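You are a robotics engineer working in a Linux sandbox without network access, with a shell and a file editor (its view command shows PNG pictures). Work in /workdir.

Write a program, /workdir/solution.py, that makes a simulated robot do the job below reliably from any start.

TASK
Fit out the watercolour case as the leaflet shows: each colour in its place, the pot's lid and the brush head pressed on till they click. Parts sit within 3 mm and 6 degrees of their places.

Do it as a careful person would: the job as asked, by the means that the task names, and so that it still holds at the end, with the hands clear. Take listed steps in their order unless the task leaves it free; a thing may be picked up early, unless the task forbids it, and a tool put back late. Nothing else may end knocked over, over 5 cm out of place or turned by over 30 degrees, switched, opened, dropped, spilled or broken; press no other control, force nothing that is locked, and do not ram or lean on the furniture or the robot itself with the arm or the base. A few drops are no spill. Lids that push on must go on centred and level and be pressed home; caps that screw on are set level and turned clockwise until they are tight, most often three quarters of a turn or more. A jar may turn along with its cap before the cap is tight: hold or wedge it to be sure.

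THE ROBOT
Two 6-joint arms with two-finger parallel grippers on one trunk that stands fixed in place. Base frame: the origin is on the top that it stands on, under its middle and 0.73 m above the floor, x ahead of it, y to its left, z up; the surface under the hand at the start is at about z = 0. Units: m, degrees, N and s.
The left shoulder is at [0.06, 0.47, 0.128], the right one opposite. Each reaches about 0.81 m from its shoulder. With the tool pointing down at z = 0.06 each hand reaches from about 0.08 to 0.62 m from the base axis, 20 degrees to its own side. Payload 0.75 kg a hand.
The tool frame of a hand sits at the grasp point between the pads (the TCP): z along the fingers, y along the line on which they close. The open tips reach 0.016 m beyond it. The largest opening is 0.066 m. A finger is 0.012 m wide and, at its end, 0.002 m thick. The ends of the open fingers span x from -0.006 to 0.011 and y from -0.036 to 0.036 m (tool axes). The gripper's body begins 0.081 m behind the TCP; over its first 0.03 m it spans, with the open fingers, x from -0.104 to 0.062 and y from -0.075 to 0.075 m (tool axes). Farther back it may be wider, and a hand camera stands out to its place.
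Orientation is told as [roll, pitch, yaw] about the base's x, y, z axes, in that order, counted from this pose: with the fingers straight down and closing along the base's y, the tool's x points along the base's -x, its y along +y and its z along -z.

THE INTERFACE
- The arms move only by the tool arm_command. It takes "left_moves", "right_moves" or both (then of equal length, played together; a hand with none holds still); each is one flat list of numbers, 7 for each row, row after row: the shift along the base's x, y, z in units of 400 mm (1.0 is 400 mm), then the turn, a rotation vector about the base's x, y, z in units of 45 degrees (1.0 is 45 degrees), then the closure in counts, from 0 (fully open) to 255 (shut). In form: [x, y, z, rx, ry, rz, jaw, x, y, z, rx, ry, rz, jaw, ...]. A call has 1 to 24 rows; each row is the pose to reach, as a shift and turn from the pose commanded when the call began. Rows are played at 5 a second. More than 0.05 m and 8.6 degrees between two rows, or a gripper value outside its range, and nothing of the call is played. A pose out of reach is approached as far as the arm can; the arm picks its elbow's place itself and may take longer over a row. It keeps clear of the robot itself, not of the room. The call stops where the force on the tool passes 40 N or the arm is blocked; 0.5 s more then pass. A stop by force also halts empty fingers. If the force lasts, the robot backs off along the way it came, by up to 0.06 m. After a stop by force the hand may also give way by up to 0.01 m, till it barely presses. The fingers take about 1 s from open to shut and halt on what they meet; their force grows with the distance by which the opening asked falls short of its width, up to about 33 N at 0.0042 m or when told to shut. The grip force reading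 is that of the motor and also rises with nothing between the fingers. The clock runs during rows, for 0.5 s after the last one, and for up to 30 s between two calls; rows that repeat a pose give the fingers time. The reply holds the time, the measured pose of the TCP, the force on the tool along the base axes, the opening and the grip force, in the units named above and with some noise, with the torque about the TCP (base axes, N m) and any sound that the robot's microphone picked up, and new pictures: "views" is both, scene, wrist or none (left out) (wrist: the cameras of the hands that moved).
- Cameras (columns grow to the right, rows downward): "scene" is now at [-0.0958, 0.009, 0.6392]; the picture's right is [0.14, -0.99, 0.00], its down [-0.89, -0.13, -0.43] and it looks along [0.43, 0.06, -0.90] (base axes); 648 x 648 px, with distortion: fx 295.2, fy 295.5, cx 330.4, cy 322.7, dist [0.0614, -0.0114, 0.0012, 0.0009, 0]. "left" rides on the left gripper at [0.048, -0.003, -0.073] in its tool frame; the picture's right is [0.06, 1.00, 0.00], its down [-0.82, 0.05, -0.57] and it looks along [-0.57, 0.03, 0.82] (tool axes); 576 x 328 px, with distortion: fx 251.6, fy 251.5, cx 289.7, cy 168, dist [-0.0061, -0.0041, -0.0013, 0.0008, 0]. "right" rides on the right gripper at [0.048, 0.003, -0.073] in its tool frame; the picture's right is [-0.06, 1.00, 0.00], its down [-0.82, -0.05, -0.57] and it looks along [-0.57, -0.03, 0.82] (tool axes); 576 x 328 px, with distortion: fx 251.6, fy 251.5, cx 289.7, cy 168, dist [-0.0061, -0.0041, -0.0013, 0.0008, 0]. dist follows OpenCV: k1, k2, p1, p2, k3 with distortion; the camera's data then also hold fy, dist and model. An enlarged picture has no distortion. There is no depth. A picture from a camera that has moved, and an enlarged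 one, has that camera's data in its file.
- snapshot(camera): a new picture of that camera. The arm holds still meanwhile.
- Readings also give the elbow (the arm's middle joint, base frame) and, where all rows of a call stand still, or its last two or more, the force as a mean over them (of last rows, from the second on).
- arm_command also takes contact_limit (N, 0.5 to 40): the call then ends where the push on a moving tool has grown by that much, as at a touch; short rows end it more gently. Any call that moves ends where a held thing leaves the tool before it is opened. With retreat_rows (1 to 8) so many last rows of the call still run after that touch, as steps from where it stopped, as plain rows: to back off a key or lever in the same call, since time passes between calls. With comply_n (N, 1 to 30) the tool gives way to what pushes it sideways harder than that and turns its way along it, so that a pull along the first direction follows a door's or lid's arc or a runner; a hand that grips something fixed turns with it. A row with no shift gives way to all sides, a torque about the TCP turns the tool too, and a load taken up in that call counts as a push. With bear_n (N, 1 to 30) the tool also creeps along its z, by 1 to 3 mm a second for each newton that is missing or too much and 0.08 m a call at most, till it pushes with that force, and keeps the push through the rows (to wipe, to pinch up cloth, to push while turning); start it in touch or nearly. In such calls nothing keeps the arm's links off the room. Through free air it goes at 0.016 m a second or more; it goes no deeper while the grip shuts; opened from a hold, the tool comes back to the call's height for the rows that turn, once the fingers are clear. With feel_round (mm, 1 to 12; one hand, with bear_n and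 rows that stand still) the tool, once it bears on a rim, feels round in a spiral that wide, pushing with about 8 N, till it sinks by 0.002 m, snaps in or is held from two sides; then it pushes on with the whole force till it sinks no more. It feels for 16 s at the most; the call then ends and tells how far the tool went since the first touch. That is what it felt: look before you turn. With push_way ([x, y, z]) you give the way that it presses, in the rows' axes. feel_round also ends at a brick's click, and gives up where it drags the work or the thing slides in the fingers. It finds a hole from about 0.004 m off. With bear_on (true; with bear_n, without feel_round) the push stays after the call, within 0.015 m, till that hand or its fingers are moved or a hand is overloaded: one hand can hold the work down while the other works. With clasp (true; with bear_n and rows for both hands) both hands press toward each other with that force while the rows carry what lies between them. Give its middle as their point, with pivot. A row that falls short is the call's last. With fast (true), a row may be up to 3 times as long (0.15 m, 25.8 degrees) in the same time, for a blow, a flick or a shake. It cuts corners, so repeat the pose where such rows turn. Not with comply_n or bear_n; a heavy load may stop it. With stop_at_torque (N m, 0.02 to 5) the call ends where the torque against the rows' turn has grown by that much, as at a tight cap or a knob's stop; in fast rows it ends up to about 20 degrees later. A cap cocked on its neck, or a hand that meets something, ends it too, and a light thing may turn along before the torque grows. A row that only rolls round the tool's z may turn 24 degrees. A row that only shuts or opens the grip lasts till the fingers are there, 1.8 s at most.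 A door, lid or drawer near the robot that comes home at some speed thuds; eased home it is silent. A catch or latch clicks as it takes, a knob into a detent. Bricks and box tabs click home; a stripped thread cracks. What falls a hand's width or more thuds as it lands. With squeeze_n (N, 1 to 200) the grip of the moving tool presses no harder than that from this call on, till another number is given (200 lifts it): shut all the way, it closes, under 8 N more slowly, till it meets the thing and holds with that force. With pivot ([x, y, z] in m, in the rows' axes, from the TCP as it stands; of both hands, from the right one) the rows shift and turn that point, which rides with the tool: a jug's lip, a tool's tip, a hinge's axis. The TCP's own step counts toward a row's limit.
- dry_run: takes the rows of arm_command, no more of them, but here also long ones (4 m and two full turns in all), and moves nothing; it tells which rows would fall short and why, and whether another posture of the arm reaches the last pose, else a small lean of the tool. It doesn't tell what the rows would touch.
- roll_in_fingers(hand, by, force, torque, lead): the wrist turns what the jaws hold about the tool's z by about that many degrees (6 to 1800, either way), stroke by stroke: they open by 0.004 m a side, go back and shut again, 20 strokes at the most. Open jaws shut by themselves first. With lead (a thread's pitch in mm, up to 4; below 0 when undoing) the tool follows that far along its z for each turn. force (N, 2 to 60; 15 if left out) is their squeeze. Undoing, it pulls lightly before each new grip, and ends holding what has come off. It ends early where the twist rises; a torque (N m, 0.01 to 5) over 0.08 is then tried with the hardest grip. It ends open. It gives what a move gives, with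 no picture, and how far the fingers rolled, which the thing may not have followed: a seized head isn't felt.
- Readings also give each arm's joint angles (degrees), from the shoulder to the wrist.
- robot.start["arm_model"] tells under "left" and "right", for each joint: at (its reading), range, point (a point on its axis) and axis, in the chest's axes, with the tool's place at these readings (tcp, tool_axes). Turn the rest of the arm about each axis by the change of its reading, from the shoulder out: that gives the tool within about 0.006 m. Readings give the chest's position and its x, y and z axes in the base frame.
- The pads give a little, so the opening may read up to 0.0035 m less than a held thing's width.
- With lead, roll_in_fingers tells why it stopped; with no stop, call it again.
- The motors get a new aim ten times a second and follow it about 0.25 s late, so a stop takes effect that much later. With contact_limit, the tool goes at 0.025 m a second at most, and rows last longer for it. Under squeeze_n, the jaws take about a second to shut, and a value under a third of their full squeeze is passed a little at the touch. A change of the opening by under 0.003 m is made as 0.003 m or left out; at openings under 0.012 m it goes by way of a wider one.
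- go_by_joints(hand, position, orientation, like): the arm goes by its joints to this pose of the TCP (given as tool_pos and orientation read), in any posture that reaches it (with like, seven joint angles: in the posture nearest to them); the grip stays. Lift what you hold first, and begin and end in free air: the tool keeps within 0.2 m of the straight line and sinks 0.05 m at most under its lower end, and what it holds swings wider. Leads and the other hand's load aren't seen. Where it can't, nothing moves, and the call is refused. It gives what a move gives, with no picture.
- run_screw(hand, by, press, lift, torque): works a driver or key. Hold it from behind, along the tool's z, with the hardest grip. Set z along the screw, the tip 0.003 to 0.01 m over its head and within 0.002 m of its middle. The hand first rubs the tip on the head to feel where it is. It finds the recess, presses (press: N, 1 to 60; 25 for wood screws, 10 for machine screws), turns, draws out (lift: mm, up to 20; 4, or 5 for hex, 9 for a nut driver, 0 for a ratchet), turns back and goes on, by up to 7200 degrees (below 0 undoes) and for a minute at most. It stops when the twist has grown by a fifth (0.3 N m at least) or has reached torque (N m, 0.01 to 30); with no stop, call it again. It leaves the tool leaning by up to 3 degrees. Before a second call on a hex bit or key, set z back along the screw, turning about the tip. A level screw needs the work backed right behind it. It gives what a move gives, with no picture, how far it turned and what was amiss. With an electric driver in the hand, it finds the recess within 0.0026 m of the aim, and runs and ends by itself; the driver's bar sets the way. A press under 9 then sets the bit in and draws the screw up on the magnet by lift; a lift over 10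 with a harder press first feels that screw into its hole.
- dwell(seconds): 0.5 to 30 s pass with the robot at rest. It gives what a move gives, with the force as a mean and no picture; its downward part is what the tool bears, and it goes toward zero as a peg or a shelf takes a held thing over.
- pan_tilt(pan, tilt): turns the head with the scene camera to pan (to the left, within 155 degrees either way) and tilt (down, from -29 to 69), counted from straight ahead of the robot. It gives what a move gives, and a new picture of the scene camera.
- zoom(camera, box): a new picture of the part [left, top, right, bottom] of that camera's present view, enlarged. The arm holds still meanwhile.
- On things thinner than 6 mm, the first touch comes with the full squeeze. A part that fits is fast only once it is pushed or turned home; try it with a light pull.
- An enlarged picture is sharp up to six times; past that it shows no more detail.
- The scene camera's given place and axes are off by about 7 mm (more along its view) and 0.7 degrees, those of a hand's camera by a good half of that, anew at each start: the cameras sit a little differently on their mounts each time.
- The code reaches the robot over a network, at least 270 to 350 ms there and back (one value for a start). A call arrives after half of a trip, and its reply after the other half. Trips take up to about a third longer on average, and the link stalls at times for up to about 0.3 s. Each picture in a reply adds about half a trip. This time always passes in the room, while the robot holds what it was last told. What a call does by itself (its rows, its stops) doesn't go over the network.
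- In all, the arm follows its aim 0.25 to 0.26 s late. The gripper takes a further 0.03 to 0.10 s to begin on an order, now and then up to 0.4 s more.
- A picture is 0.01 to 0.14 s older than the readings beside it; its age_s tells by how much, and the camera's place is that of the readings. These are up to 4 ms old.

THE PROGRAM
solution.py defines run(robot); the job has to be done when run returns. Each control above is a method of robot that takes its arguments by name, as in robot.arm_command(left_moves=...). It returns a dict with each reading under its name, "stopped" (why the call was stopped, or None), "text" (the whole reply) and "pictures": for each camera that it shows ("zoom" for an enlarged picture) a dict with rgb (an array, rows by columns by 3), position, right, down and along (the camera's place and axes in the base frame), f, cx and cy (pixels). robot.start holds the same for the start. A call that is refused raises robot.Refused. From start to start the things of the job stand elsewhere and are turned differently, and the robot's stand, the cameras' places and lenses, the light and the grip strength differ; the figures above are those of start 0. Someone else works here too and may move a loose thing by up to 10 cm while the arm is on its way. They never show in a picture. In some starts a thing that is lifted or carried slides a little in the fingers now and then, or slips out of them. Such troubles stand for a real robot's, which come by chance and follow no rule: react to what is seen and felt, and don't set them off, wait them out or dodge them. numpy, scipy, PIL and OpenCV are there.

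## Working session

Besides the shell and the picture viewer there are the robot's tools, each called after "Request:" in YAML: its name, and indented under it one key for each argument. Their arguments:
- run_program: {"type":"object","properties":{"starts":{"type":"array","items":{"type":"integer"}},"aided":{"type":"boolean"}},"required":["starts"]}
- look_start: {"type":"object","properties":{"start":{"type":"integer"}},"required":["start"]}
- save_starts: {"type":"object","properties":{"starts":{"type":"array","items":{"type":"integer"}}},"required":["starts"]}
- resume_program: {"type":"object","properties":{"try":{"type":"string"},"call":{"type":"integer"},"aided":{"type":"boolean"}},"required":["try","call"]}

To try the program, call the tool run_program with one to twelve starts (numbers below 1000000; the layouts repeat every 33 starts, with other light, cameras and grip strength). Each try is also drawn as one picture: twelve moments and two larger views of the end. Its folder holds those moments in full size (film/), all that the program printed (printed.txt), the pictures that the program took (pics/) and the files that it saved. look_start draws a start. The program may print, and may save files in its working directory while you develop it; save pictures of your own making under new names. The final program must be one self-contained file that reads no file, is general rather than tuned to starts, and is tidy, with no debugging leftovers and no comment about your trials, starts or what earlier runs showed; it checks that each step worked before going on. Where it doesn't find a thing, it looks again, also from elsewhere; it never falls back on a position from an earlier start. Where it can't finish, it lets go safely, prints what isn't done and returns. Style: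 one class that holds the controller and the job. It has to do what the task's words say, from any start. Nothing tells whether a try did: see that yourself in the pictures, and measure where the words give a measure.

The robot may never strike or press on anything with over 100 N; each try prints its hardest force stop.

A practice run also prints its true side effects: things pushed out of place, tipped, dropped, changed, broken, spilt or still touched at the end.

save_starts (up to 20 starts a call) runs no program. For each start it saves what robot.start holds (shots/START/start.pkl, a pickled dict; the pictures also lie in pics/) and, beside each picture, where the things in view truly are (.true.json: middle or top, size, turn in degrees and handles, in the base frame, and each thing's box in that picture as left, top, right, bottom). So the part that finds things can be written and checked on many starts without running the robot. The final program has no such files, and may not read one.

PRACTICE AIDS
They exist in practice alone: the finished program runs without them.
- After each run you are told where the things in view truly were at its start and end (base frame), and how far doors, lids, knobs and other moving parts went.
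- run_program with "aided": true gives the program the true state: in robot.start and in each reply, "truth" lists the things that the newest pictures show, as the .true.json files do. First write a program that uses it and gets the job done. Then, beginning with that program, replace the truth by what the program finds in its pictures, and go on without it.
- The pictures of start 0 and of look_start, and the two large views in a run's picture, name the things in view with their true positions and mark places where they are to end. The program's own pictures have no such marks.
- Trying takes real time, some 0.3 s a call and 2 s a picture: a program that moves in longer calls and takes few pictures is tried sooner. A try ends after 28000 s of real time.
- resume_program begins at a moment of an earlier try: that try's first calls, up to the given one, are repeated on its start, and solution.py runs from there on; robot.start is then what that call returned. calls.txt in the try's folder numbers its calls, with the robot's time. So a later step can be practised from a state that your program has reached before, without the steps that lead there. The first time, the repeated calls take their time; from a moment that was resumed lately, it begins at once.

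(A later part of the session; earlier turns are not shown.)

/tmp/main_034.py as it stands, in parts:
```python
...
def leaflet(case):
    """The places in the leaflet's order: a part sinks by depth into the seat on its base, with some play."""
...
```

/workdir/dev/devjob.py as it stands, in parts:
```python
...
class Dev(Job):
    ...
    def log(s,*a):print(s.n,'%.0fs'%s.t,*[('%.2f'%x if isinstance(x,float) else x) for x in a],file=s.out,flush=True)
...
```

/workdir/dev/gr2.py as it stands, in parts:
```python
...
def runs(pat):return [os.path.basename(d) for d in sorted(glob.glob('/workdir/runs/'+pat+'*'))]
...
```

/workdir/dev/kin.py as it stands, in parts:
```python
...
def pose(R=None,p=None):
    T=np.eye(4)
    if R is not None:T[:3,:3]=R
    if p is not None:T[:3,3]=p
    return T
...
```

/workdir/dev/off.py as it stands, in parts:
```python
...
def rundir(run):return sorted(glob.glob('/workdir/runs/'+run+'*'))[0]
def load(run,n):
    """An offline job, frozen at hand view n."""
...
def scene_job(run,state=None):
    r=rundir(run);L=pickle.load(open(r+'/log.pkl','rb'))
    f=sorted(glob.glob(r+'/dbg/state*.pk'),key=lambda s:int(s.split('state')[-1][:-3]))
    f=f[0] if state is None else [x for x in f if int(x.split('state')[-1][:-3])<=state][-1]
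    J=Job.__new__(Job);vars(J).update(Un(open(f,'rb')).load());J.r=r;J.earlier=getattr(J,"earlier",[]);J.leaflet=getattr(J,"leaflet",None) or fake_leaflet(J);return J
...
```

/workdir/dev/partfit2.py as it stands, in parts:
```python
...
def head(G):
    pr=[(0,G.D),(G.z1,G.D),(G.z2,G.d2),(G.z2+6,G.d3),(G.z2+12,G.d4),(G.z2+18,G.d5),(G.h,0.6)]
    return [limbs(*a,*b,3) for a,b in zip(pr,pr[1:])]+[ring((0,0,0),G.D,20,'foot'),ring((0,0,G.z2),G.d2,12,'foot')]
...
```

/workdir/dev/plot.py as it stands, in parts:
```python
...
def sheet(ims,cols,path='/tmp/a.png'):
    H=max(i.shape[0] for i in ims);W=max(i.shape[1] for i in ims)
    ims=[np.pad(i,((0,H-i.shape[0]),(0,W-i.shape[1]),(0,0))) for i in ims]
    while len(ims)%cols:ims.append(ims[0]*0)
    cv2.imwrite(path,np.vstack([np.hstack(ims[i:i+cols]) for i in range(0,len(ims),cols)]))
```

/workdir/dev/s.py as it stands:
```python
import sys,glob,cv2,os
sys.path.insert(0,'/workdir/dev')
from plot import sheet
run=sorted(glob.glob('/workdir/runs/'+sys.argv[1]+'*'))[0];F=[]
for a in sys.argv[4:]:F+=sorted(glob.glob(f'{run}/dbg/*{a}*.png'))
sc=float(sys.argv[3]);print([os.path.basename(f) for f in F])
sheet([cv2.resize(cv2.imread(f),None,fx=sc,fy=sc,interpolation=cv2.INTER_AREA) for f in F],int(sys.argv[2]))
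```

View /workdir/runs/036_start44/film.png

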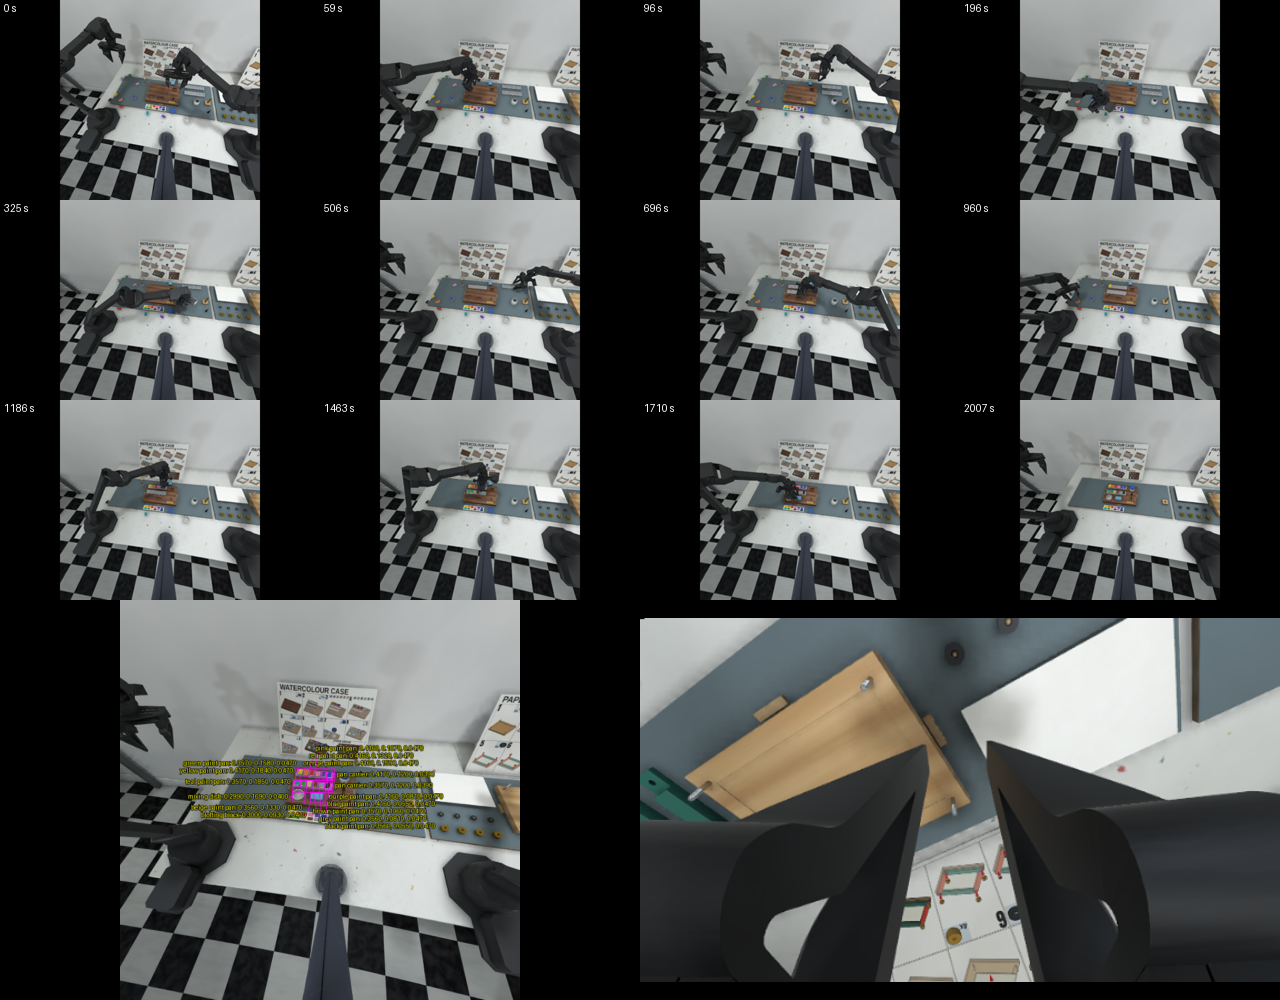

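```bash
cd /workdir/runs; ls 036_start44/pics | tail -8; cat 036_start44/pics/$(ls 036_start44/pics | grep json | tail -1); tail -30 036_start44/calls.txt | cut -c1-160; cat ../dev/plot.py | head -40
```

```text
974_zoom.json
974_zoom.png
980_zoom.json
980_zoom.png
981_zoom.json
981_zoom.png
999_zoom.json
999_zoom.png
{"position": [0.37, -0.071, 0.1879], "right": [-0.8276, 0.5586, -0.0557], "down": [0.3528, 0.5947, 0.7224], "along": [0.4366, 0.5782, -0.6892], "f": 388.7, "cx": 324.5, "cy": 262.1, "age_s": 0.029}998 1963.3 s arm_command
999 1966.4 s arm_command
1000 1968.1 s arm_command
1001 1968.5 s zoom
1002 1969.3 s zoom
1003 1974.5 s arm_command
1004 1974.9 s zoom
1005 1975.6 s zoom
1006 1976.3 s zoom
1007 1977.0 s zoom
1008 1977.8 s zoom
1009 1978.6 s zoom
1010 1979.3 s zoom
1011 1980.0 s zoom
1012 1980.8 s zoom
1013 1981.5 s zoom
1014 1982.2 s zoom
1015 1983.0 s zoom
1016 1983.8 s zoom
1017 1984.5 s zoom
1018 1985.2 s zoom
1019 1986.1 s zoom
1020 1986.8 s zoom
1021 1989.0 s arm_command
1022 1994.7 s arm_command
1023 1997.4 s arm_command
1024 1997.8 s zoom
1025 1998.5 s zoom
1026 2004.7 s arm_command
1027 2007.3 s arm_command
import numpy as np,cv2
COL=[(200,0,0),(0,150,0),(0,0,220),(200,120,0),(150,0,150),(0,150,150),(0,0,0)]
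def plot(series,title='',size=(420,300),lines=True,lim=None):
    W,H=size;im=np.full((H,W,3),255,np.uint8)
    xs=np.concatenate([np.asarray(s[0],float) for s in series]);ys=np.concatenate([np.asarray(s[1],float) for s in series])
    x0,x1,y0,y1=lim or (xs.min(),xs.max()+1e-9,ys.min(),ys.max()+1e-9)
    f=lambda x,y:(int(35+(x-x0)/(x1-x0)*(W-45)),int(H-20-(y-y0)/(y1-y0)*(H-40)))
    for t in np.linspace(y0,y1,5):
        cv2.line(im,f(x0,t),f(x1,t),(220,220,220));cv2.putText(im,f'{t:.3g}',(0,f(x0,t)[1]),0,.35,(0,0,0))
    for t in np.linspace(x0,x1,5):
        cv2.line(im,f(t,y0),f(t,y1),(220,220,220));cv2.putText(im,f'{t:.3g}',(f(t,y0)[0]-10,H-5),0,.35,(0,0,0))
    for i,(x,y) in enumerate(series):
        P=[f(a,b) for a,b in zip(x,y)]
        for p in P:cv2.circle(im,p,2,COL[i%7][::-1],-1)
        if lines:cv2.polylines(im,[np.array(P)],False,COL[i%7][::-1])
    cv2.putText(im,title,(40,12),0,.45,(0,0,0));return im
def sheet(ims,cols,path='/tmp/a.png'):
    H=max(i.shape[0] for i in ims);W=max(i.shape[1] for i in ims)
    ims=[np.pad(i,((0,H-i.shape[0]),(0,W-i.shape[1]),(0,0))) for i in ims]
    while len(ims)%cols:ims.append(ims[0]*0)
    cv2.imwrite(path,np.vstack([np.hstack(ims[i:i+cols]) for i in range(0,len(ims),cols)]))
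```

```bash
cd /workdir/dev; cat > endpics.py <<'EOF'
"""Montage of the closing scene zooms of runs: whole case, lid, head."""
import sys,glob,json,cv2,os,numpy as np
from plot import sheet
ims=[]
for r in sorted(sum([glob.glob(f'/workdir/runs/{p}*') for p in sys.argv[1:]],[])):
    F=sorted(glob.glob(r+'/pics/*_zoom.json'),key=lambda f:int(os.path.basename(f).split('_')[0]))
    S=[f for f in F[-60:] if json.load(open(f))['position'][2]>0.55]
    fs=[json.load(open(f))['f'] for f in S]
    k=max(i for i,f in enumerate(fs) if f<max(fs)*0.8)
    im=cv2.imread(S[k][:-4]+'png');im=cv2.resize(im,(420,420),interpolation=cv2.INTER_AREA)
    last=cv2.imread(S[-1][:-4]+'png');last=cv2.resize(last[120:480,140:500],(420,420),interpolation=cv2.INTER_CUBIC)
    im=np.hstack([im,last]);cv2.putText(im,os.path.basename(r),(5,15),0,.5,(0,0,255));ims.append(im)
sheet(ims,2)
EOF
python3 endpics.py 036
```

```text
Traceback (most recent call last):
  File "/workdir/dev/endpics.py", line 9, in <module>
    k=max(i for i,f in enumerate(fs) if f<max(fs)*0.8)
ValueError: max() iterable argument is empty
```

View /tmp/a.png

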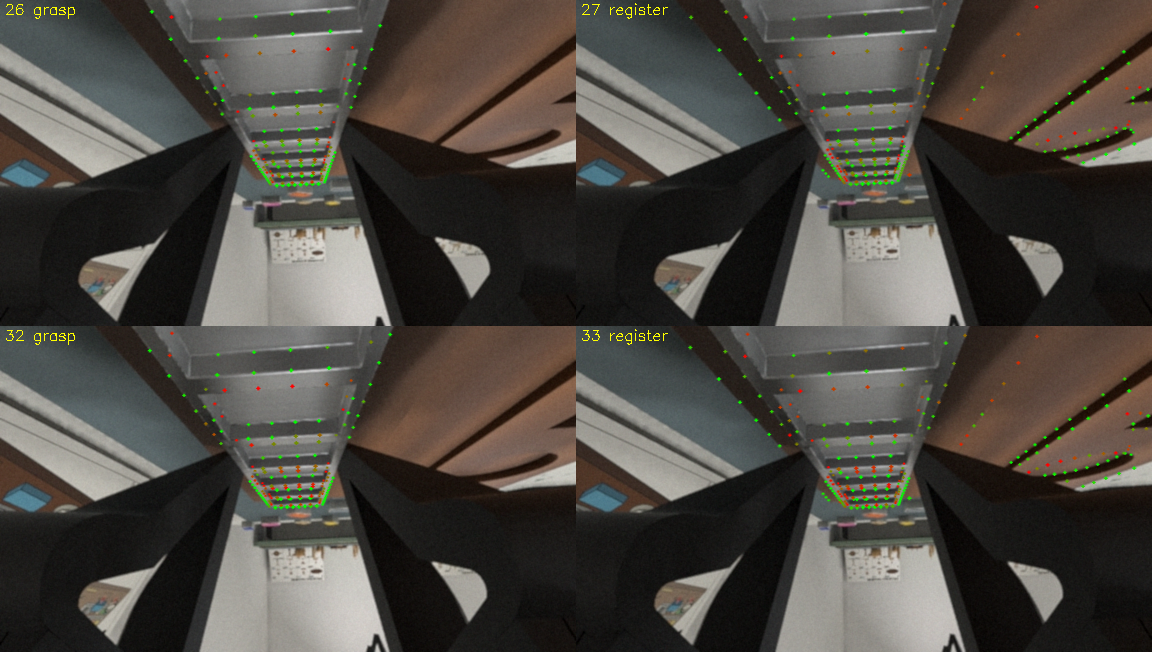

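```bash
cd /workdir/dev; cat > endpics.py <<'EOF'
"""Montage of the closing scene zooms of runs."""
import sys,glob,json,cv2,os,numpy as np
from plot import sheet
ims=[]
for r in sorted(sum([glob.glob(f'/workdir/runs/{p}*') for p in sys.argv[1:]],[])):
    F=sorted(glob.glob(r+'/pics/*_zoom.json'),key=lambda f:int(os.path.basename(f).split('_')[0]))
    S=[f for f in F[-60:] if json.load(open(f))['position'][2]>0.55]
    im=cv2.resize(cv2.imread(S[-3][:-4]+'png'),(440,440),interpolation=cv2.INTER_AREA)
    cv2.putText(im,os.path.basename(r),(5,15),0,.5,(0,0,255));ims.append(im)
sheet(ims,4)
EOF
python3 endpics.py 036
```

```text
(no output)
```

View /tmp/a.png

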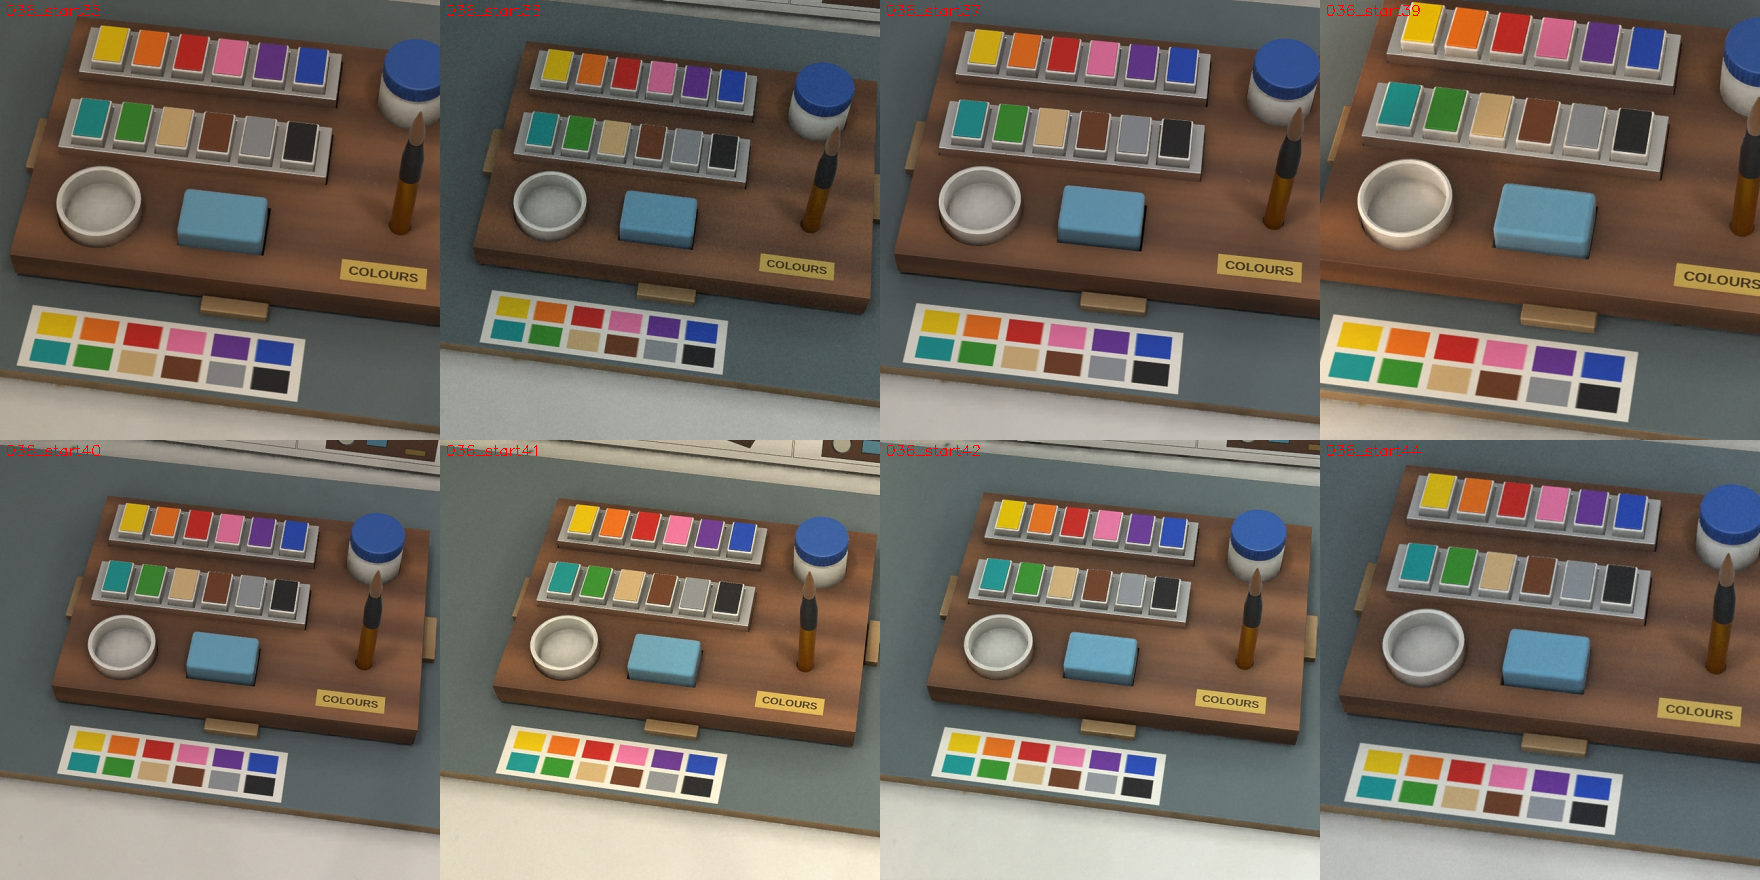

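```bash
cd /workdir/runs; f=036_start36/log.txt; n=$(grep -n "carrier doesn't go in" $f | head -1 | cut -d: -f1); sed -n "$((n-66)),$((n+20))p" $f | grep -v state | cut -c1-130
```

```text
22 258s   reg 0.52 0.52 [ 0.64  0.16 -0.67  0.01  0.11 -0.09]
22 266s   plunge True 4 h 5.1 [ 0.3 -0.4  0.1 -0.2 -0. ] -> [-0.1 -0.7  1.1] f [ -7. -11.   1.]
22 268s   lower -2.80 [-0.14 -0.75  1.12 -0.01] -> [ 0.38  0.2   1.05  0.17 -0.08 -0.11] f [ -6. -11.   4.]
23 274s   reg 0.58 0.58 [ 0.55  0.16 -0.36 -0.01  0.06  0.06]
24 274s CHECK near carrier True 0.72 [-0.   0.3  0.3 -0.3 -0.   0.1]
24 274s == plan far carrier right final 7.34 lean [24. 30.] [ 544. -277.   16.] [430.  64.  39.]
25 286s refind 0.72 [-2.7  1.4  0.1  1.4 -0.  -0. ]
25 302s took 37.60 38.00
26 312s   grasp 0.64 [ 1.45 -0.12 -0.14 -0.21  0.16  0.07]
27 312s   reg 0.56 0.56 [ 1.06  0.03  0.18  0.12 -0.02 -0.14]
28 317s   grasp 0.65 [ 0.02 -0.07  0.08 -0.08  0.08  0.07]
29 317s   reg 0.39 0.39 [ 0.98  0.35 -0.53 -0.05  0.07 -0.05]
29 329s   plunge False 7 h 2.7 [-1.1 -0.9  0.2 -0.1 -0. ] -> [ 0.1 -1.1  2.9] f [-5. -6.  1.]
29 334s   rub 2.20 [ 0.9 -0.6  3.3 -0.   0.  -0.2] f [5. 4. 7.]
29 338s   rub 3 [ 0.9 -0.1  3.4  0.3 -0.1 -0.1] f [6. 6. 9.]
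29 343s   rub 3.80 [ 0.4 -0.4  3.5  0.1  0.3 -0.3] f [-0. -0.  4.]
30 343s   grasp 0.65 [ 0.1   0.02 -0.12 -0.07  0.03  0.  ]
31 343s   reg 0.33 0.33 [ 0.85  0.1  -0.37 -0.06 -0.02 -0.05]
31 356s   plunge False 7 h 1.3 [-0.  -0.2  0.6  0.1 -0. ] -> [0.1 0.5 3.9] f [-8. -8.  2.]
31 361s   rub 2.20 [ 0.3 -1.   4.2  0.   0.5 -0.3] f [-4. -5.  3.]
31 366s   rub 3 [ 0.7 -0.4  4.2  0.3  0.5 -0.4] f [-1. -2.  5.]
31 370s   rub 3.80 [ 0.2 -0.6  4.3  0.3  0.6 -0.5] f [-5. -8.  2.]
31 375s   rub 4.60 [ 0.4 -0.2  4.4  0.7  0.6 -0.4] f [4. 5. 5.]
32 375s   grasp 0.63 [-0.36 -0.02  0.15  0.02 -1.47 -0.1 ]
33 375s   reg 0.32 0.32 [ 1.14  0.28 -0.48 -0.05 -0.01  0.01]
33 385s   plunge False 5 h 4.9 [ 0.3  0.1  0.3  0.3 -0.2] -> [0.6 0.8 5. ] f [-1.  0.  3.]
33 390s   rub 2.20 [ 0.4 -0.9  3.1  0.1  0.8 -0.4] f [-5. -4.  3.]
33 395s   rub 3 [ 0.2  0.8  3.5  0.6  0.8 -0.5] f [4. 4. 4.]
33 400s   rub 3.80 [ 0.3  0.5  3.5  0.5  0.7 -0.6] f [4. 5. 4.]
33 405s   rub 4.60 [ 0.4 -0.1  3.4  0.3  0.7 -0.5] f [5. 5. 5.]
34 405s   grasp 0.64 [ 0.11 -0.02 -0.07  0.03  1.18 -0.1 ]
35 405s   reg 0.35 0.35 [ 1.04  0.75 -0.44  0.02 -0.02  0.17]
35 413s   plunge False 4 h 3.8 [-0.3 -0.2 -0.2 -0.2  0.2] -> [-0.1  1.2  4.8] f [ -9. -10.   2.]
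35 418s   rub 2.20 [-1.7  2.1  4.1  0.7  1.  -0.4] f [-1. -2.  4.]
35 423s   rub 3 [-0.9  0.2  3.7 -0.   0.5 -0.2] f [-3. -6.  4.]
35 428s   rub 3.80 [ 1.   0.1  2.1 -0.  -0.2 -0.1] f [5. 4. 6.]
35 432s   rub 4.60 [ 0.9 -0.4  2.4  0.1 -0.   0.1] f [1. 1. 5.]
36 432s   grasp 0.64 [ 0.46  0.02 -0.14  0.05  0.64 -0.  ]
37 432s   reg 0.31 0.31 [ 1.45  1.03 -0.54  0.   -0.11  0.22]
37 445s   plunge False 7 h 5.9 [ 0.2 -0.2 -0.1  0.2  0.1] -> [-0.4  0.4  3.6] f [-7. -9.  2.]
37 450s   rub 2.20 [-0.2 -1.4  3.1  0.1  0.7 -0.3] f [-1. -1.  3.]
37 455s   rub 3 [ 0.1 -0.6  3.2  0.4  0.6 -0.3] f [3. 1. 6.]
37 460s   rub 3.80 [ 0.5 -0.5  3.2  0.4  0.6 -0.4] f [-6. -8.  4.]
37 465s   rub 4.60 [-0.2 -0.4  3.3  0.4  0.8 -0.3] f [-4. -6.  4.]
38 465s   grasp 0.64 [-0.1   0.01 -0.31 -0.08 -0.37  0.17]
39 465s   reg 0.32 0.32 [ 1.35  1.1  -0.54  0.03 -0.15  0.28]
39 479s   plunge False 8 h 5.0 [ 0.8  0.6  0.2  0.6 -0.1] -> [1.2 0.5 3.9] f [2. 3. 4.]
39 484s   rub 2.20 [ 0.7  0.3  3.5  0.5  0.8 -0.5] f [-4. -4.  2.]
39 489s   rub 3 [ 0.7  1.1  3.6  0.7  0.7 -0.5] f [6. 8. 6.]
39 493s   rub 3.80 [ 0.8  0.   3.5  0.4  0.8 -0.3] f [ 0. -1.  6.]
39 498s   rub 4.60 [ 0.6 -0.5  3.4  0.4  0.3 -0.3] f [0. 1. 5.]
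40 498s   grasp 0.64 [ 0.01  0.06 -0.07 -0.13  0.95  0.16]
41 498s   reg 0.32 0.32 [ 1.39  0.73 -0.28 -0.03 -0.08  0.13]
41 512s   plunge False 8 h 2.0 [ 0.5  0.3  1.   0.5 -0. ] -> [1.1 0.1 5.2] f [ -9. -10.   1.]
41 517s   rub 2.20 [ 0.3 -1.   2.9  0.1  0.8 -0.3] f [7. 7. 7.]
41 522s   rub 3 [ 0.5 -0.4  2.8  0.4  0.6 -0.3] f [4. 3. 6.]
41 527s   rub 3.80 [ 0.5 -0.4  3.   0.5  0.6 -0.4] f [6. 5. 5.]
41 532s   rub 4.60 [ 0.5 -0.2  2.9  0.4  0.8 -0.4] f [6. 5. 5.]
42 532s   grasp 0.64 [-0.2  -0.04 -0.02 -0.   -1.34  0.25]
43 532s   reg 0.32 0.32 [ 1.61  0.82 -0.17 -0.03 -0.08  0.17]
43 546s   plunge False 8 h 5.0 [-0.6  0.6 -0.2  0.6  0.4] -> [0.1 0.8 4.7] f [-6. -7.  1.]
43 551s   rub 2.20 [ 0.9 -1.   2.4  0.5  0.7 -0.7] f [-0. -1.  2.]
43 556s   rub 3 [ 1.5  0.4  2.4  0.7  0.5 -0.7] f [8. 8. 7.]
43 560s   rub 3.80 [ 1.  -0.   2.5  0.7  0.6 -0.5] f [1. 2. 4.]
43 565s   rub 4.60 [ 0.7 -1.1  2.4  0.4  0.6 -0.4] f [-5. -6.  1.]
43 565s TROUBLE the far carrier doesn't go in
44 574s   grasp 0.64 [-1.99 -0.01  3.23  0.23  0.22 -0.41]
44 580s   lower -3.00 [-0.43 -0.61  6.23  0.05] -> [ 0.9   0.27  0.06  0.54 -0.1   0.27] f [ 1. -1.  5.]
44 595s survey [('stand', 0.58), ('handle', 0.59), ('pan', 0.65)] missing []
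44 595s == plan far carrier right final 7.66 lean [30. 30.] [ 466. -229.   19.] [429.  63.  39.]
45 628s refind 0.86 [-1.6 -0.  -1.   0.2  0.2  0.1]
45 643s took 37.60 38.00
46 648s   grasp 0.65 [ 0.21 -0.27 -0.04  0.   -0.02  0.22]
47 648s   reg 0.53 0.53 [ 0.75  0.32 -0.12  0.03 -0.02 -0.06]
48 652s   grasp 0.67 [ 0.04 -0.   -0.08 -0.03 -0.17  0.04]
49 652s   reg 0.41 0.41 [ 0.68  0.17 -0.61 -0.06 -0.01 -0.01]
49 658s   plunge False 3 h 5.1 [-0.1  0.1 -0.3 -0.  -0. ] -> [-0.3  0.4  3.8] f [-4. -6.  1.]
49 663s   rub 2.20 [ 0.1 -0.7  0.3 -0.3  0.2  0. ] f [6. 5. 6.]
50 670s   reg 0.64 0.64 [ 0.98  0.21 -0.13 -0.    0.09  0.04]
51 670s CHECK far carrier True 0.79 [-0.2 -0.2  0.4 -0.   0.   0.1]
51 670s == plan yellow left final 3.38 lean [15. 15.] [516.  91.  19.] [430. 128.  47.]
52 682s refind 0.87 [-1.6  1.1  0.4 -0.1 -1.1  0.3] yellow [0.   7.47]
52 696s took 30.00 31.00
53 701s   grasp 0.78 [-0.53  0.29  0.9   0.06 -1.55 -0.08]
```

```bash
cd /workdir/runs; f=036_start44/log.txt; n=$(grep -n "sits badly" $f | head -1 | cut -d: -f1); sed -n "$((n-52)),$((n+2))p" $f | grep -v state | cut -c1-130; n=$(grep -n "held up" $f | head -1 | cut -d: -f1); sed -n "$((n-12)),$((n+12))p" $f | grep -v state | cut -c1-130
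```

```text
43 484s   rub 2.20 [ 0.2  1.7  0.8  0.2 -0.  -0. ] f [-3.  3.  3.]
44 491s   reg 0.59 0.59 [ 1.14 -1.11 -0.75 -0.16 -0.09  0.05]
45 491s CHECK far carrier True 0.76 [ 0.  -0.1  1.   0.3 -0.1  0.3]
45 491s == plan near carrier right final 8.53 lean [30. 30.] [ 478. -179.   19.] [360. 124.  39.]
46 502s refind 0.82 [ 0.1  0.3 -0.7  0.4  0.2  0.4]
46 515s took 37.40 38.00
47 520s   grasp 0.63 [ 1.04 -0.11  0.31  0.15  0.1  -0.16]
48 520s   reg 0.49 0.49 [ 0.58  0.57 -0.65 -0.05  0.01 -0.1 ]
49 524s   grasp 0.63 [ 0.   -0.01  0.05  0.09 -0.    0.02]
50 524s   reg 0.48 0.48 [ 0.32  0.72 -0.62 -0.03  0.01 -0.11]
50 533s   plunge False 4 h 4.4 [ 0.2  0.2 -0.   0.   0.2] -> [0.3 0.7 2.1] f [-1. -2.  2.]
50 538s   rub 2.20 [ 0.   0.8  2.4  0.1  0.1 -0. ] f [-3. -3.  4.]
50 542s   rub 3 [-0.5  0.6  2.3 -0.1  0.  -0.1] f [-5. -9.  4.]
50 548s   rub 3.80 [-0.4  0.3  2.3 -0.2  0.  -0.2] f [-5. -8.  2.]
51 548s   grasp 0.64 [ 0.12 -0.05 -0.    0.17  0.66 -0.03]
52 548s   reg 0.46 0.46 [ 0.63  1.   -0.96 -0.05  0.02 -0.1 ]
52 558s   plunge False 5 h 4.1 [-0.4  0.1  0.6 -0.2  0.1] -> [-0.2  0.7  2.3] f [ -7. -11.   2.]
52 563s   rub 2.20 [-0.6  0.3  2.9 -0.2 -0.1 -0. ] f [-1. -1.  4.]
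52 568s   rub 3 [-0.3  0.2  2.8 -0.2 -0.2 -0.3] f [-1. -1.  3.]
52 573s   rub 3.80 [-0.4  0.3  2.9 -0.3 -0.2 -0.2] f [-0.  1.  5.]
52 578s   rub 4.60 [-0.1  0.3  3.  -0.3 -0.5  0. ] f [-2. -2.  5.]
53 578s   grasp 0.65 [ 0.39  0.03  0.03 -0.02  0.88  0.09]
54 578s   reg 0.45 0.45 [ 0.87  1.45 -0.62 -0.04  0.02 -0.1 ]
54 590s   plunge False 6 h 4.4 [ 0.2 -0.3 -0.2  0.   0.1] -> [0.6 0.7 6.2] f [ -8. -14.   3.]
54 594s   rub 2.20 [ 1.1 -1.5  2.7 -0.5 -0.3 -0.1] f [2. 3. 6.]
54 599s   rub 3 [ 1.5 -1.1  2.6 -0.2 -0.3 -0.2] f [3. 3. 7.]
54 604s   rub 3.80 [ 1.3 -0.8  2.5 -0.1  0.  -0.3] f [2. 2. 7.]
54 609s   rub 4.60 [ 1.1  0.5  2.2  0.3  0.2 -0.5] f [-3. -6.  3.]
55 609s   grasp 0.63 [ 0.29  0.02 -0.51 -0.04 -1.17  0.08]
56 609s   reg 0.47 0.47 [ 0.82  1.28 -0.93 -0.05 -0.02 -0.1 ]
56 618s   plunge False 4 h 1.3 [-0.2  0.3  0.2  0.2  0.2] -> [0.2 1.  4.4] f [ -6. -10.   1.]
56 623s   rub 2.20 [-1.7 -0.3  3.8  0.   0.5 -0.3] f [0. 2. 6.]
56 628s   rub 3 [-0.2  0.9  3.9  0.2  0.1 -0.2] f [2. 3. 5.]
56 632s   rub 3.80 [-1.4  0.6  3.6  0.1  0.3 -0.3] f [3. 6. 6.]
56 638s   rub 4.60 [-0.1  0.6  3.3  0.   0.1 -0.3] f [-3. -5.  4.]
57 638s   grasp 0.62 [ 0.39  0.   -0.6  -0.    0.45  0.22]
58 638s   reg 0.49 0.49 [ 1.31  1.88 -0.8  -0.1   0.1   0.26]
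58 646s   plunge False 4 h 4.6 [ 0.1  0.3 -0.2  0.2 -0.1] -> [0.6 0.4 4.5] f [-2. -4.  5.]
58 651s   rub 2.20 [ 0.5 -0.9  3.8 -0.3 -0.3  0.1] f [2. 3. 7.]
58 656s   rub 3 [ 1.4 -0.9  3.7  0.  -0.  -0.3] f [-1. -1.  6.]
58 661s   rub 3.80 [-0.2 -0.2  3.6  0.1  0.2 -0.3] f [-5. -9.  3.]
58 666s   rub 4.60 [ 0.5 -0.2  2.4  0.1  0.   0. ] f [-4. -6.  4.]
59 666s   grasp 0.62 [ 0.11 -0.05 -0.71  0.19 -0.52 -0.4 ]
60 666s   reg 0.45 0.45 [ 0.95  1.58 -0.78 -0.14  0.11  0.06]
60 673s   plunge False 3 h 5.1 [ 0.  -0.4 -0.1 -0.  -0. ] -> [0.7 0.  4.1] f [ 0. -1.  3.]
60 678s   rub 2.20 [ 0.5 -0.   3.9  0.2  0.  -0. ] f [4. 6. 8.]
60 683s   rub 3 [-0.5 -0.6  2.7  0.1  0.4 -0.2] f [4. 4. 6.]
60 688s   rub 3.80 [-0.2  0.7  3.   0.3  0.3 -0.3] f [-5. -7.  4.]
60 693s   rub 4.60 [-0.3  0.5  3.   0.3  0.4 -0.4] f [-4. -6.  4.]
61 693s   grasp 0.63 [ 0.16 -0.02 -0.17  0.26 -1.14 -0.44]
62 693s   reg 0.46 0.46 [ 0.78  1.88 -1.11 -0.04  0.02 -0.01]
62 693s TROUBLE the near carrier sits badly in the hand
63 712s   grasp 0.61 [-0.14 -0.06 -0.12 -0.13  0.37  0.11]
63 719s   lower -3.00 [-0.21  0.64  5.52 -0.01] -> [ 0.54  1.48  1.47  0.12 -0.28 -0.19] f [-3.  1. 10.]
164 1580s   plunge False 7 h 4.7 [-0.2 -1.1  0.   0.2  0.5] -> [ 0.8 -1.5  6. ] f [-4.  5.  7.]
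164 1585s   rub 2.20 [-0.5  0.8  2.5  0.3 -0.  -0.4] f [0. 1. 1.]
165 1585s   grasp 0.78 [ 0.38 -0.09 -0.73  0.07  0.52 -0.02]
165 1587s   lower -0.80 [-0.44  0.5   3.53 -0.35] -> [-0.51 -0.86  0.97 -0.14 -0.34  0.01] f [-0. -2.  8.]
165 1589s   lower -4.80 [-0.51 -0.86  0.97  0.01] -> [-0.5  -0.89  0.55 -0.21 -0.39 -0.22] f [-3. -0. 16.]
166 1589s   grasp 0.80 [-0.04  0.05 -0.17 -0.29  0.13  0.08]
167 1596s   reg 0.39 0.39 [-0.52  0.5  -0.38  0.04 -0.02 -0.2 ]
168 1596s CHECK dish True 0.77 [-0.3 -0.7  2.1 -0.8  0.5 -0.1]
168 1596s == plan block left final 6.79 lean [23. 23.] [498.  17.  23.] [301.  97.  41.]
169 1608s refind 0.85 [-0.   1.   1.2 -0.2  0.1 -0.2]
169 1612s took 50.00 32.00
169 1612s TROUBLE the left hand is held up
169 1625s survey [('stand', 0.55), ('block', 0.53)] missing []
169 1625s == plan block left final 9.73 lean [19. 45.] [497.  19.  33.] [301.  97.  41.]
170 1658s refind 0.86 [  0.9  -0.4  -9.2   8.9 -25.1   2.8]
170 1658s == plan block left final 7.53 lean [23. 23.] [498.  19.  24.] [301.  97.  41.]
171 1663s refind 0.83 [ 0.6 -0.5  0.3 -0.3  0.1 -0. ]
171 1683s took 28.10 32.00
172 1694s   grasp 0.64 [ 0.07 -1.59  0.12 -0.13 -2.24  0.09]
173 1694s   reg 0.30 0.30 [-0.55  0.53 -0.28  0.04  0.07 -0.06]
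174 1700s   grasp 0.53 [ 0.08 -0.04  0.08 -0.05  1.83 -0.12]
175 1700s   reg 0.33 0.33 [-0.85 -0.03 -0.82  0.02  0.08 -0.04]
```

```bash
cd /workdir/dev; cat > /tmp/q.py <<'EOF'
import sys;sys.path.insert(0,'/workdir/dev')
from off import *
L=pickle.load(open(rundir('036_start44')+'/log.pkl','rb'))
for p in L['pics']:
    if 1597<p['t']<1618:print(round(p['t'],1),p['rows'],'q',(p['q']/DEG).round(1),'aim-q',((p['aim']-p['q'])/DEG).round(1),'f',p['f'],p['stopped'])
J=scene_job('036_start44',10000)
print(J.leaflet.pose.round(2),J.case.pose.round(2))
EOF
python3 /tmp/q.py; python3 s.py 036_start44 3 1 169_ref 170_ref 171_ref
```

```text
1599.5 2 q [ -60.5   10.3  102.1   11.7   69.3 -110. ] aim-q [-0.4 -1.8 -0.5  0.6 -0.1  0.1] f [0.9, 0.4, -4.3] None
1607.5 31 q [-54.8  51.6  37.8  18.3  78.7 112.5] aim-q [ 0.4 -0.4 -1.4 -0.   0.4  0.7] f [-0.8, 1.5, 0.9] None
1610.0 5 q [-53.8  52.8  40.3  17.9  74.5 112.4] aim-q [ 0.5  0.  -2.2 -0.2  1.   1. ] f [-7.6, 10.1, -0.7] None
1611.5 3 q [-53.8  53.   41.9  18.5  73.6 111.5] aim-q [ 0.1 -1.6 -1.5 -0.   0.9  0.7] f [10.9, -14.5, -0.3] None
1613.2 4 q [-53.8  53.   41.9  18.5  73.6 111.5] aim-q [ 0.1 -1.5 -1.5 -0.   0.9  0.7] f [9.1, -13.3, -0.6] None
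1614.7 2 q [-53.8  52.9  42.   18.6  73.6 111.6] aim-q [ 0.1 -1.4 -1.6 -0.1  0.9  0.6] f [5.6, -7.4, -1.4] None
1617.2 8 q [-53.8  51.7  35.9  18.1  80.3 114.4] aim-q [ 0.4 -1.6 -2.3 -0.1  0.7  0.8] f [-1.2, 0.4, -4.7] None
[[  0.5   -0.    -0.87 673.84]
 [  0.     1.    -0.   117.53]
 [  0.87  -0.     0.5  107.08]
 [  0.     0.     0.     1.  ]] [[  1.    -0.    -0.   358.49]
 [  0.     1.     0.    85.55]
 [  0.    -0.     1.    26.  ]
 [  0.     0.     0.     1.  ]]
['169_refind.png', '170_refind.png', '171_refind.png']
```

View /tmp/a.png

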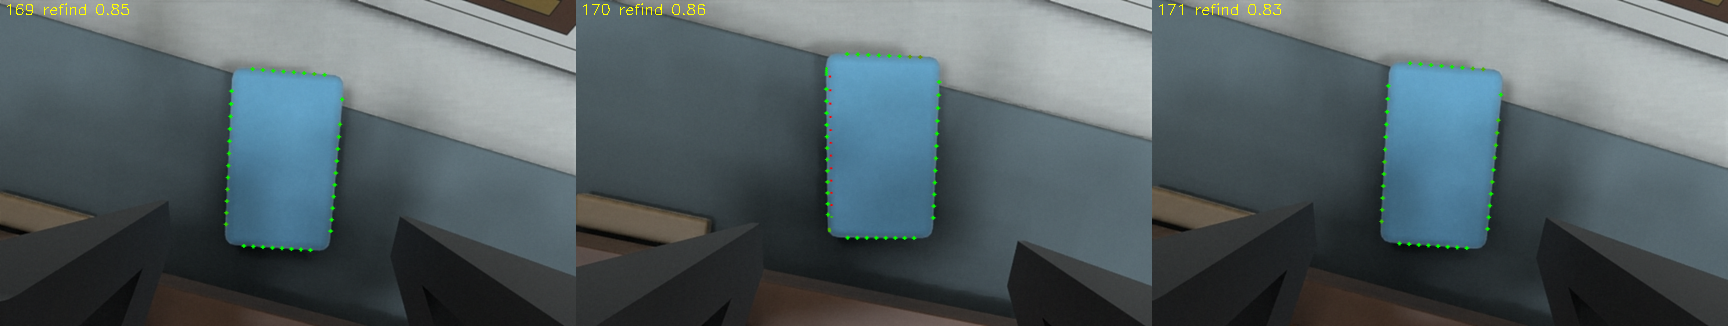

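```bash
cd /workdir/dev; python3 - <<'EOF'
import pickle,glob,cv2,numpy as np
f=sorted(glob.glob('/workdir/runs/035_*/leaf.pkl'))[0]
d=pickle.load(open(f,'rb'));im=d['views'][0]['rgb'][...,::-1]
cv2.imwrite('/tmp/a.png',cv2.resize(im[60:520,60:620],None,fx=2.2,fy=2.2,interpolation=cv2.INTER_CUBIC))
EOF
grep -E "== plan|TROUBLE|CHECK.*False" ../runs/036_start35/log.txt | cut -c1-100 | sed -n 3,24p
```

```text
34 357s == plan near carrier right stage 9.44 lean [ 9. 15.] [ 529. -265.   17.] [142.  76.   6.]
36 407s == plan near carrier left final 1.74 lean [0. 0.] [142.  77.   6.] [362. 107.  39.]
43 471s == plan yellow left final 2.22 lean [0. 0.] [461. 288.  19.] [422. 172.  47.]
54 542s == plan orange left stage 10.86 lean [21. 23.] [531. 471.  17.] [455. 278.  19.]
55 565s TROUBLE the pan is not where it was
57 633s == plan red left final 4.10 lean [30. 15.] [362. 485.  16.] [422. 121.  47.]
64 681s == plan pink left final 5.84 lean [23. 15.] [189. 333.  14.] [422.  95.  47.]
71 740s == plan purple left final 2.65 lean [7. 7.] [375. 272.  19.] [422.  68.  47.]
78 786s == plan blue left final 3.23 lean [8. 8.] [343. 426.  19.] [422.  42.  47.]
85 838s == plan teal left final 3.63 lean [0. 0.] [248. 502.   7.] [362. 172.  47.]
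92 899s == plan green left final 2.23 lean [0. 0.] [421. 350.  19.] [362. 146.  47.]
99 941s == plan beige left final 2.21 lean [0. 0.] [212.  71.  19.] [361. 120.  47.]
106 989s == plan brown left final 2.48 lean [0. 0.] [204. 192.  19.] [362.  94.  47.]
113 1037s == plan grey left final 3.08 lean [7. 8.] [161. 250.   7.] [362.  68.  47.]
120 1089s == plan black left final 2.55 lean [0. 0.] [396. 534.   7.] [362.  42.  47.]
127 1143s == plan orange left final 2.49 lean [0. 0.] [586. 493.   7.] [422. 146.  47.]
140 1293s CHECK orange False 0.80 [-0.2  4.  -0.6 -0.3  0.1  0. ] orange red 2.50
140 1293s == plan orange left final 3.01 lean [0. 0.] [422. 150.  47.] [422. 146.  47.]
143 1298s == plan dish left final 5.55 lean [23. 22.] [ 324. -119.   21.] [304. 157.  40.]
152 1349s == plan block right final 2.98 lean [ 6. 22.] [ 179. -177.   18.] [304.  80.  41.]
159 1406s == plan pot right final 2.64 lean [15. 15.] [ 216. -253.   36.] [415. -24.  49.]
172 1493s == plan lid right final 2.71 lean [ 6. 22.] [196. -61.  17.] [415. -24.  71.]
```

View /tmp/a.png

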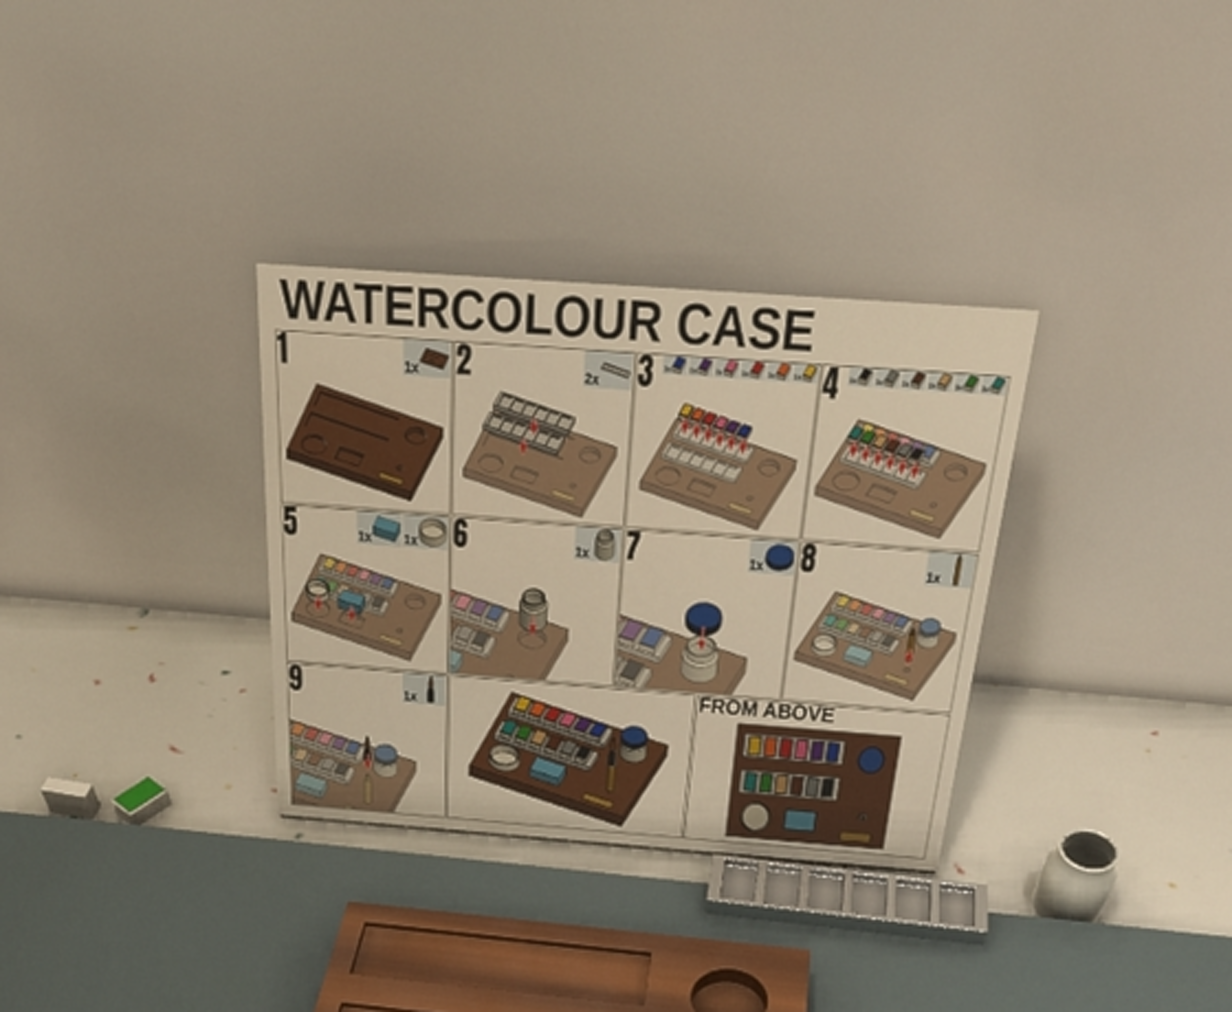

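```bash
cd /workdir/dev; awk '$1>=127 && $1<=143' ../runs/036_start35/log.txt | grep -v state | cut -c1-130; python3 s.py 036_start35 3 1 130_reg 132_reg 134_reg 138_reg 139_reg 140_ch
```

```text
127 1143s CHECK black True 0.87 [-0.3  0.2 -0.  -0.3  0.1 -0.1] black grey 0.98
127 1143s == plan orange left final 2.49 lean [0. 0.] [586. 493.   7.] [422. 146.  47.]
128 1155s refind 0.88 [ 2.1 -3.   2.   1.5  0.   0.5] orange [0.   6.88]
128 1166s took 29.90 31.00
129 1175s   grasp 0.78 [-0.37  0.04 -0.38  0.01 -0.63 -0.05]
130 1175s   reg 0.21 0.56 [ 0.53  2.73 -1.67  0.04  0.01 -0.06] base [-0.    0.24  0.12]
131 1178s   grasp 0.79 [ 0.01  0.05 -0.01 -0.02  0.03  0.02]
132 1178s   reg 0.21 0.63 [ 0.25  3.89 -1.59  0.04  0.02 -0.09] base [ 0.    0.02 -0.03]
132 1187s   plunge False 5 h 3.5 [-0.   0.3  0.2 -0.2 -0. ] -> [0.  0.2 4.4] f [-6.  4.  5.]
132 1192s   rub 2.20 [-0.2 -0.1  4.2  0.  -0.1 -0.1] f [ 2. -1.  7.]
132 1197s   rub 3 [-0.6 -0.2  4.1  0.  -0.2 -0.2] f [ 5. -5.  9.]
132 1202s   rub 3.80 [-1.5  0.2  4.3  0.3 -0.1 -0.4] f [-2.  3.  5.]
133 1202s   grasp 0.74 [ 0.01 -0.05  0.06 -0.02  0.16 -0.03]
134 1202s   reg 0.22 0.63 [ 0.39  3.48 -1.92  0.08  0.02 -0.09] base [ 0.04 -0.08  0.01]
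134 1214s   plunge False 7 h 5.3 [ 0.2  0.3  0.6 -0.3  0. ] -> [ 0.5 -0.3  3.9] f [-2.  2.  5.]
134 1219s   rub 2.20 [ 0.5 -0.8  4.1 -0.2 -0.5 -0.2] f [-1.  1.  5.]
134 1224s   rub 3 [-0.2 -0.7  3.9 -0.2 -0.4 -0.2] f [ 0. -2.  6.]
134 1229s   rub 3.80 [ 0.3 -0.8  4.  -0.1 -0.6 -0.3] f [-2. -0.  6.]
134 1234s   rub 4.60 [ 0.   0.5  4.1  0.3 -0.6 -0.5] f [0. 0. 7.]
135 1234s   grasp 0.75 [-0.01 -0.01 -0.06 -0.03 -0.27 -0.04]
136 1234s   reg 0.24 0.63 [ 0.62  3.63 -1.92  0.1   0.02 -0.08] base [ 0.02 -0.    0.01]
136 1248s   plunge False 8 h 3.8 [-1.6  0.5 -0.3 -0.5  0. ] -> [-1.4  0.4  4.2] f [-3.  2.  4.]
136 1253s   rub 2.20 [-0.5  1.   4.   0.5 -0.4 -0.3] f [-4.  4.  5.]
136 1258s   rub 3 [ 0.3 -0.4  4.1  0.1 -0.5 -0.3] f [-1.  0.  6.]
136 1262s   rub 3.80 [ 0.6 -0.3  4.1  0.3 -0.6 -0.3] f [ 2. -1.  7.]
136 1267s   rub 4.60 [-0.8  1.1  4.3  0.7 -0.3 -0.4] f [ 0. -0.  6.]
137 1267s   grasp 0.74 [-0.04 -0.01  0.06 -0.   -0.1   0.  ]
138 1267s   reg 0.26 0.63 [ 0.59 -0.23 -1.53  0.06  0.05 -0.08] base [-0.08 -0.   -0.02]
138 1282s   plunge False 8 h 4.9 [ 0.1  0.1  0.3 -0.2 -0.1] -> [0.1 0.5 4.2] f [-6.  4.  5.]
138 1286s   rub 2.20 [-1.   0.  -0.1  0.5 -0.2 -0.4] f [ 1. -2.  1.]
139 1293s   reg 0.26 0.61 [ 0.33  2.24 -1.62  0.04  0.   -0.03] base [0.32 0.22 0.09]
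140 1293s CHECK orange False 0.80 [-0.2  4.  -0.6 -0.3  0.1  0. ] orange red 2.50
140 1293s == plan orange left final 3.01 lean [0. 0.] [422. 150.  47.] [422. 146.  47.]
141 1298s refind 0.67 [-0.3 -2.   1.2  0.6 -0.1  0. ] orange [0.   8.36]
142 1298s   reg 0.40 0.59 [ 0.28  7.17 -1.66  0.09 -0.01 -0.11] base [-0.07  0.12 -0.08]
143 1298s CHECK orange True 0.51 [ 0.   1.  -0.4  0.4 -0.3  0.2] orange brown 1.86
143 1298s == plan dish left final 5.55 lean [23. 22.] [ 324. -119.   21.] [304. 157.  40.]
['130_register.png', '132_register.png', '134_register.png', '138_register.png', '139_register.png', '140_check.png']
```

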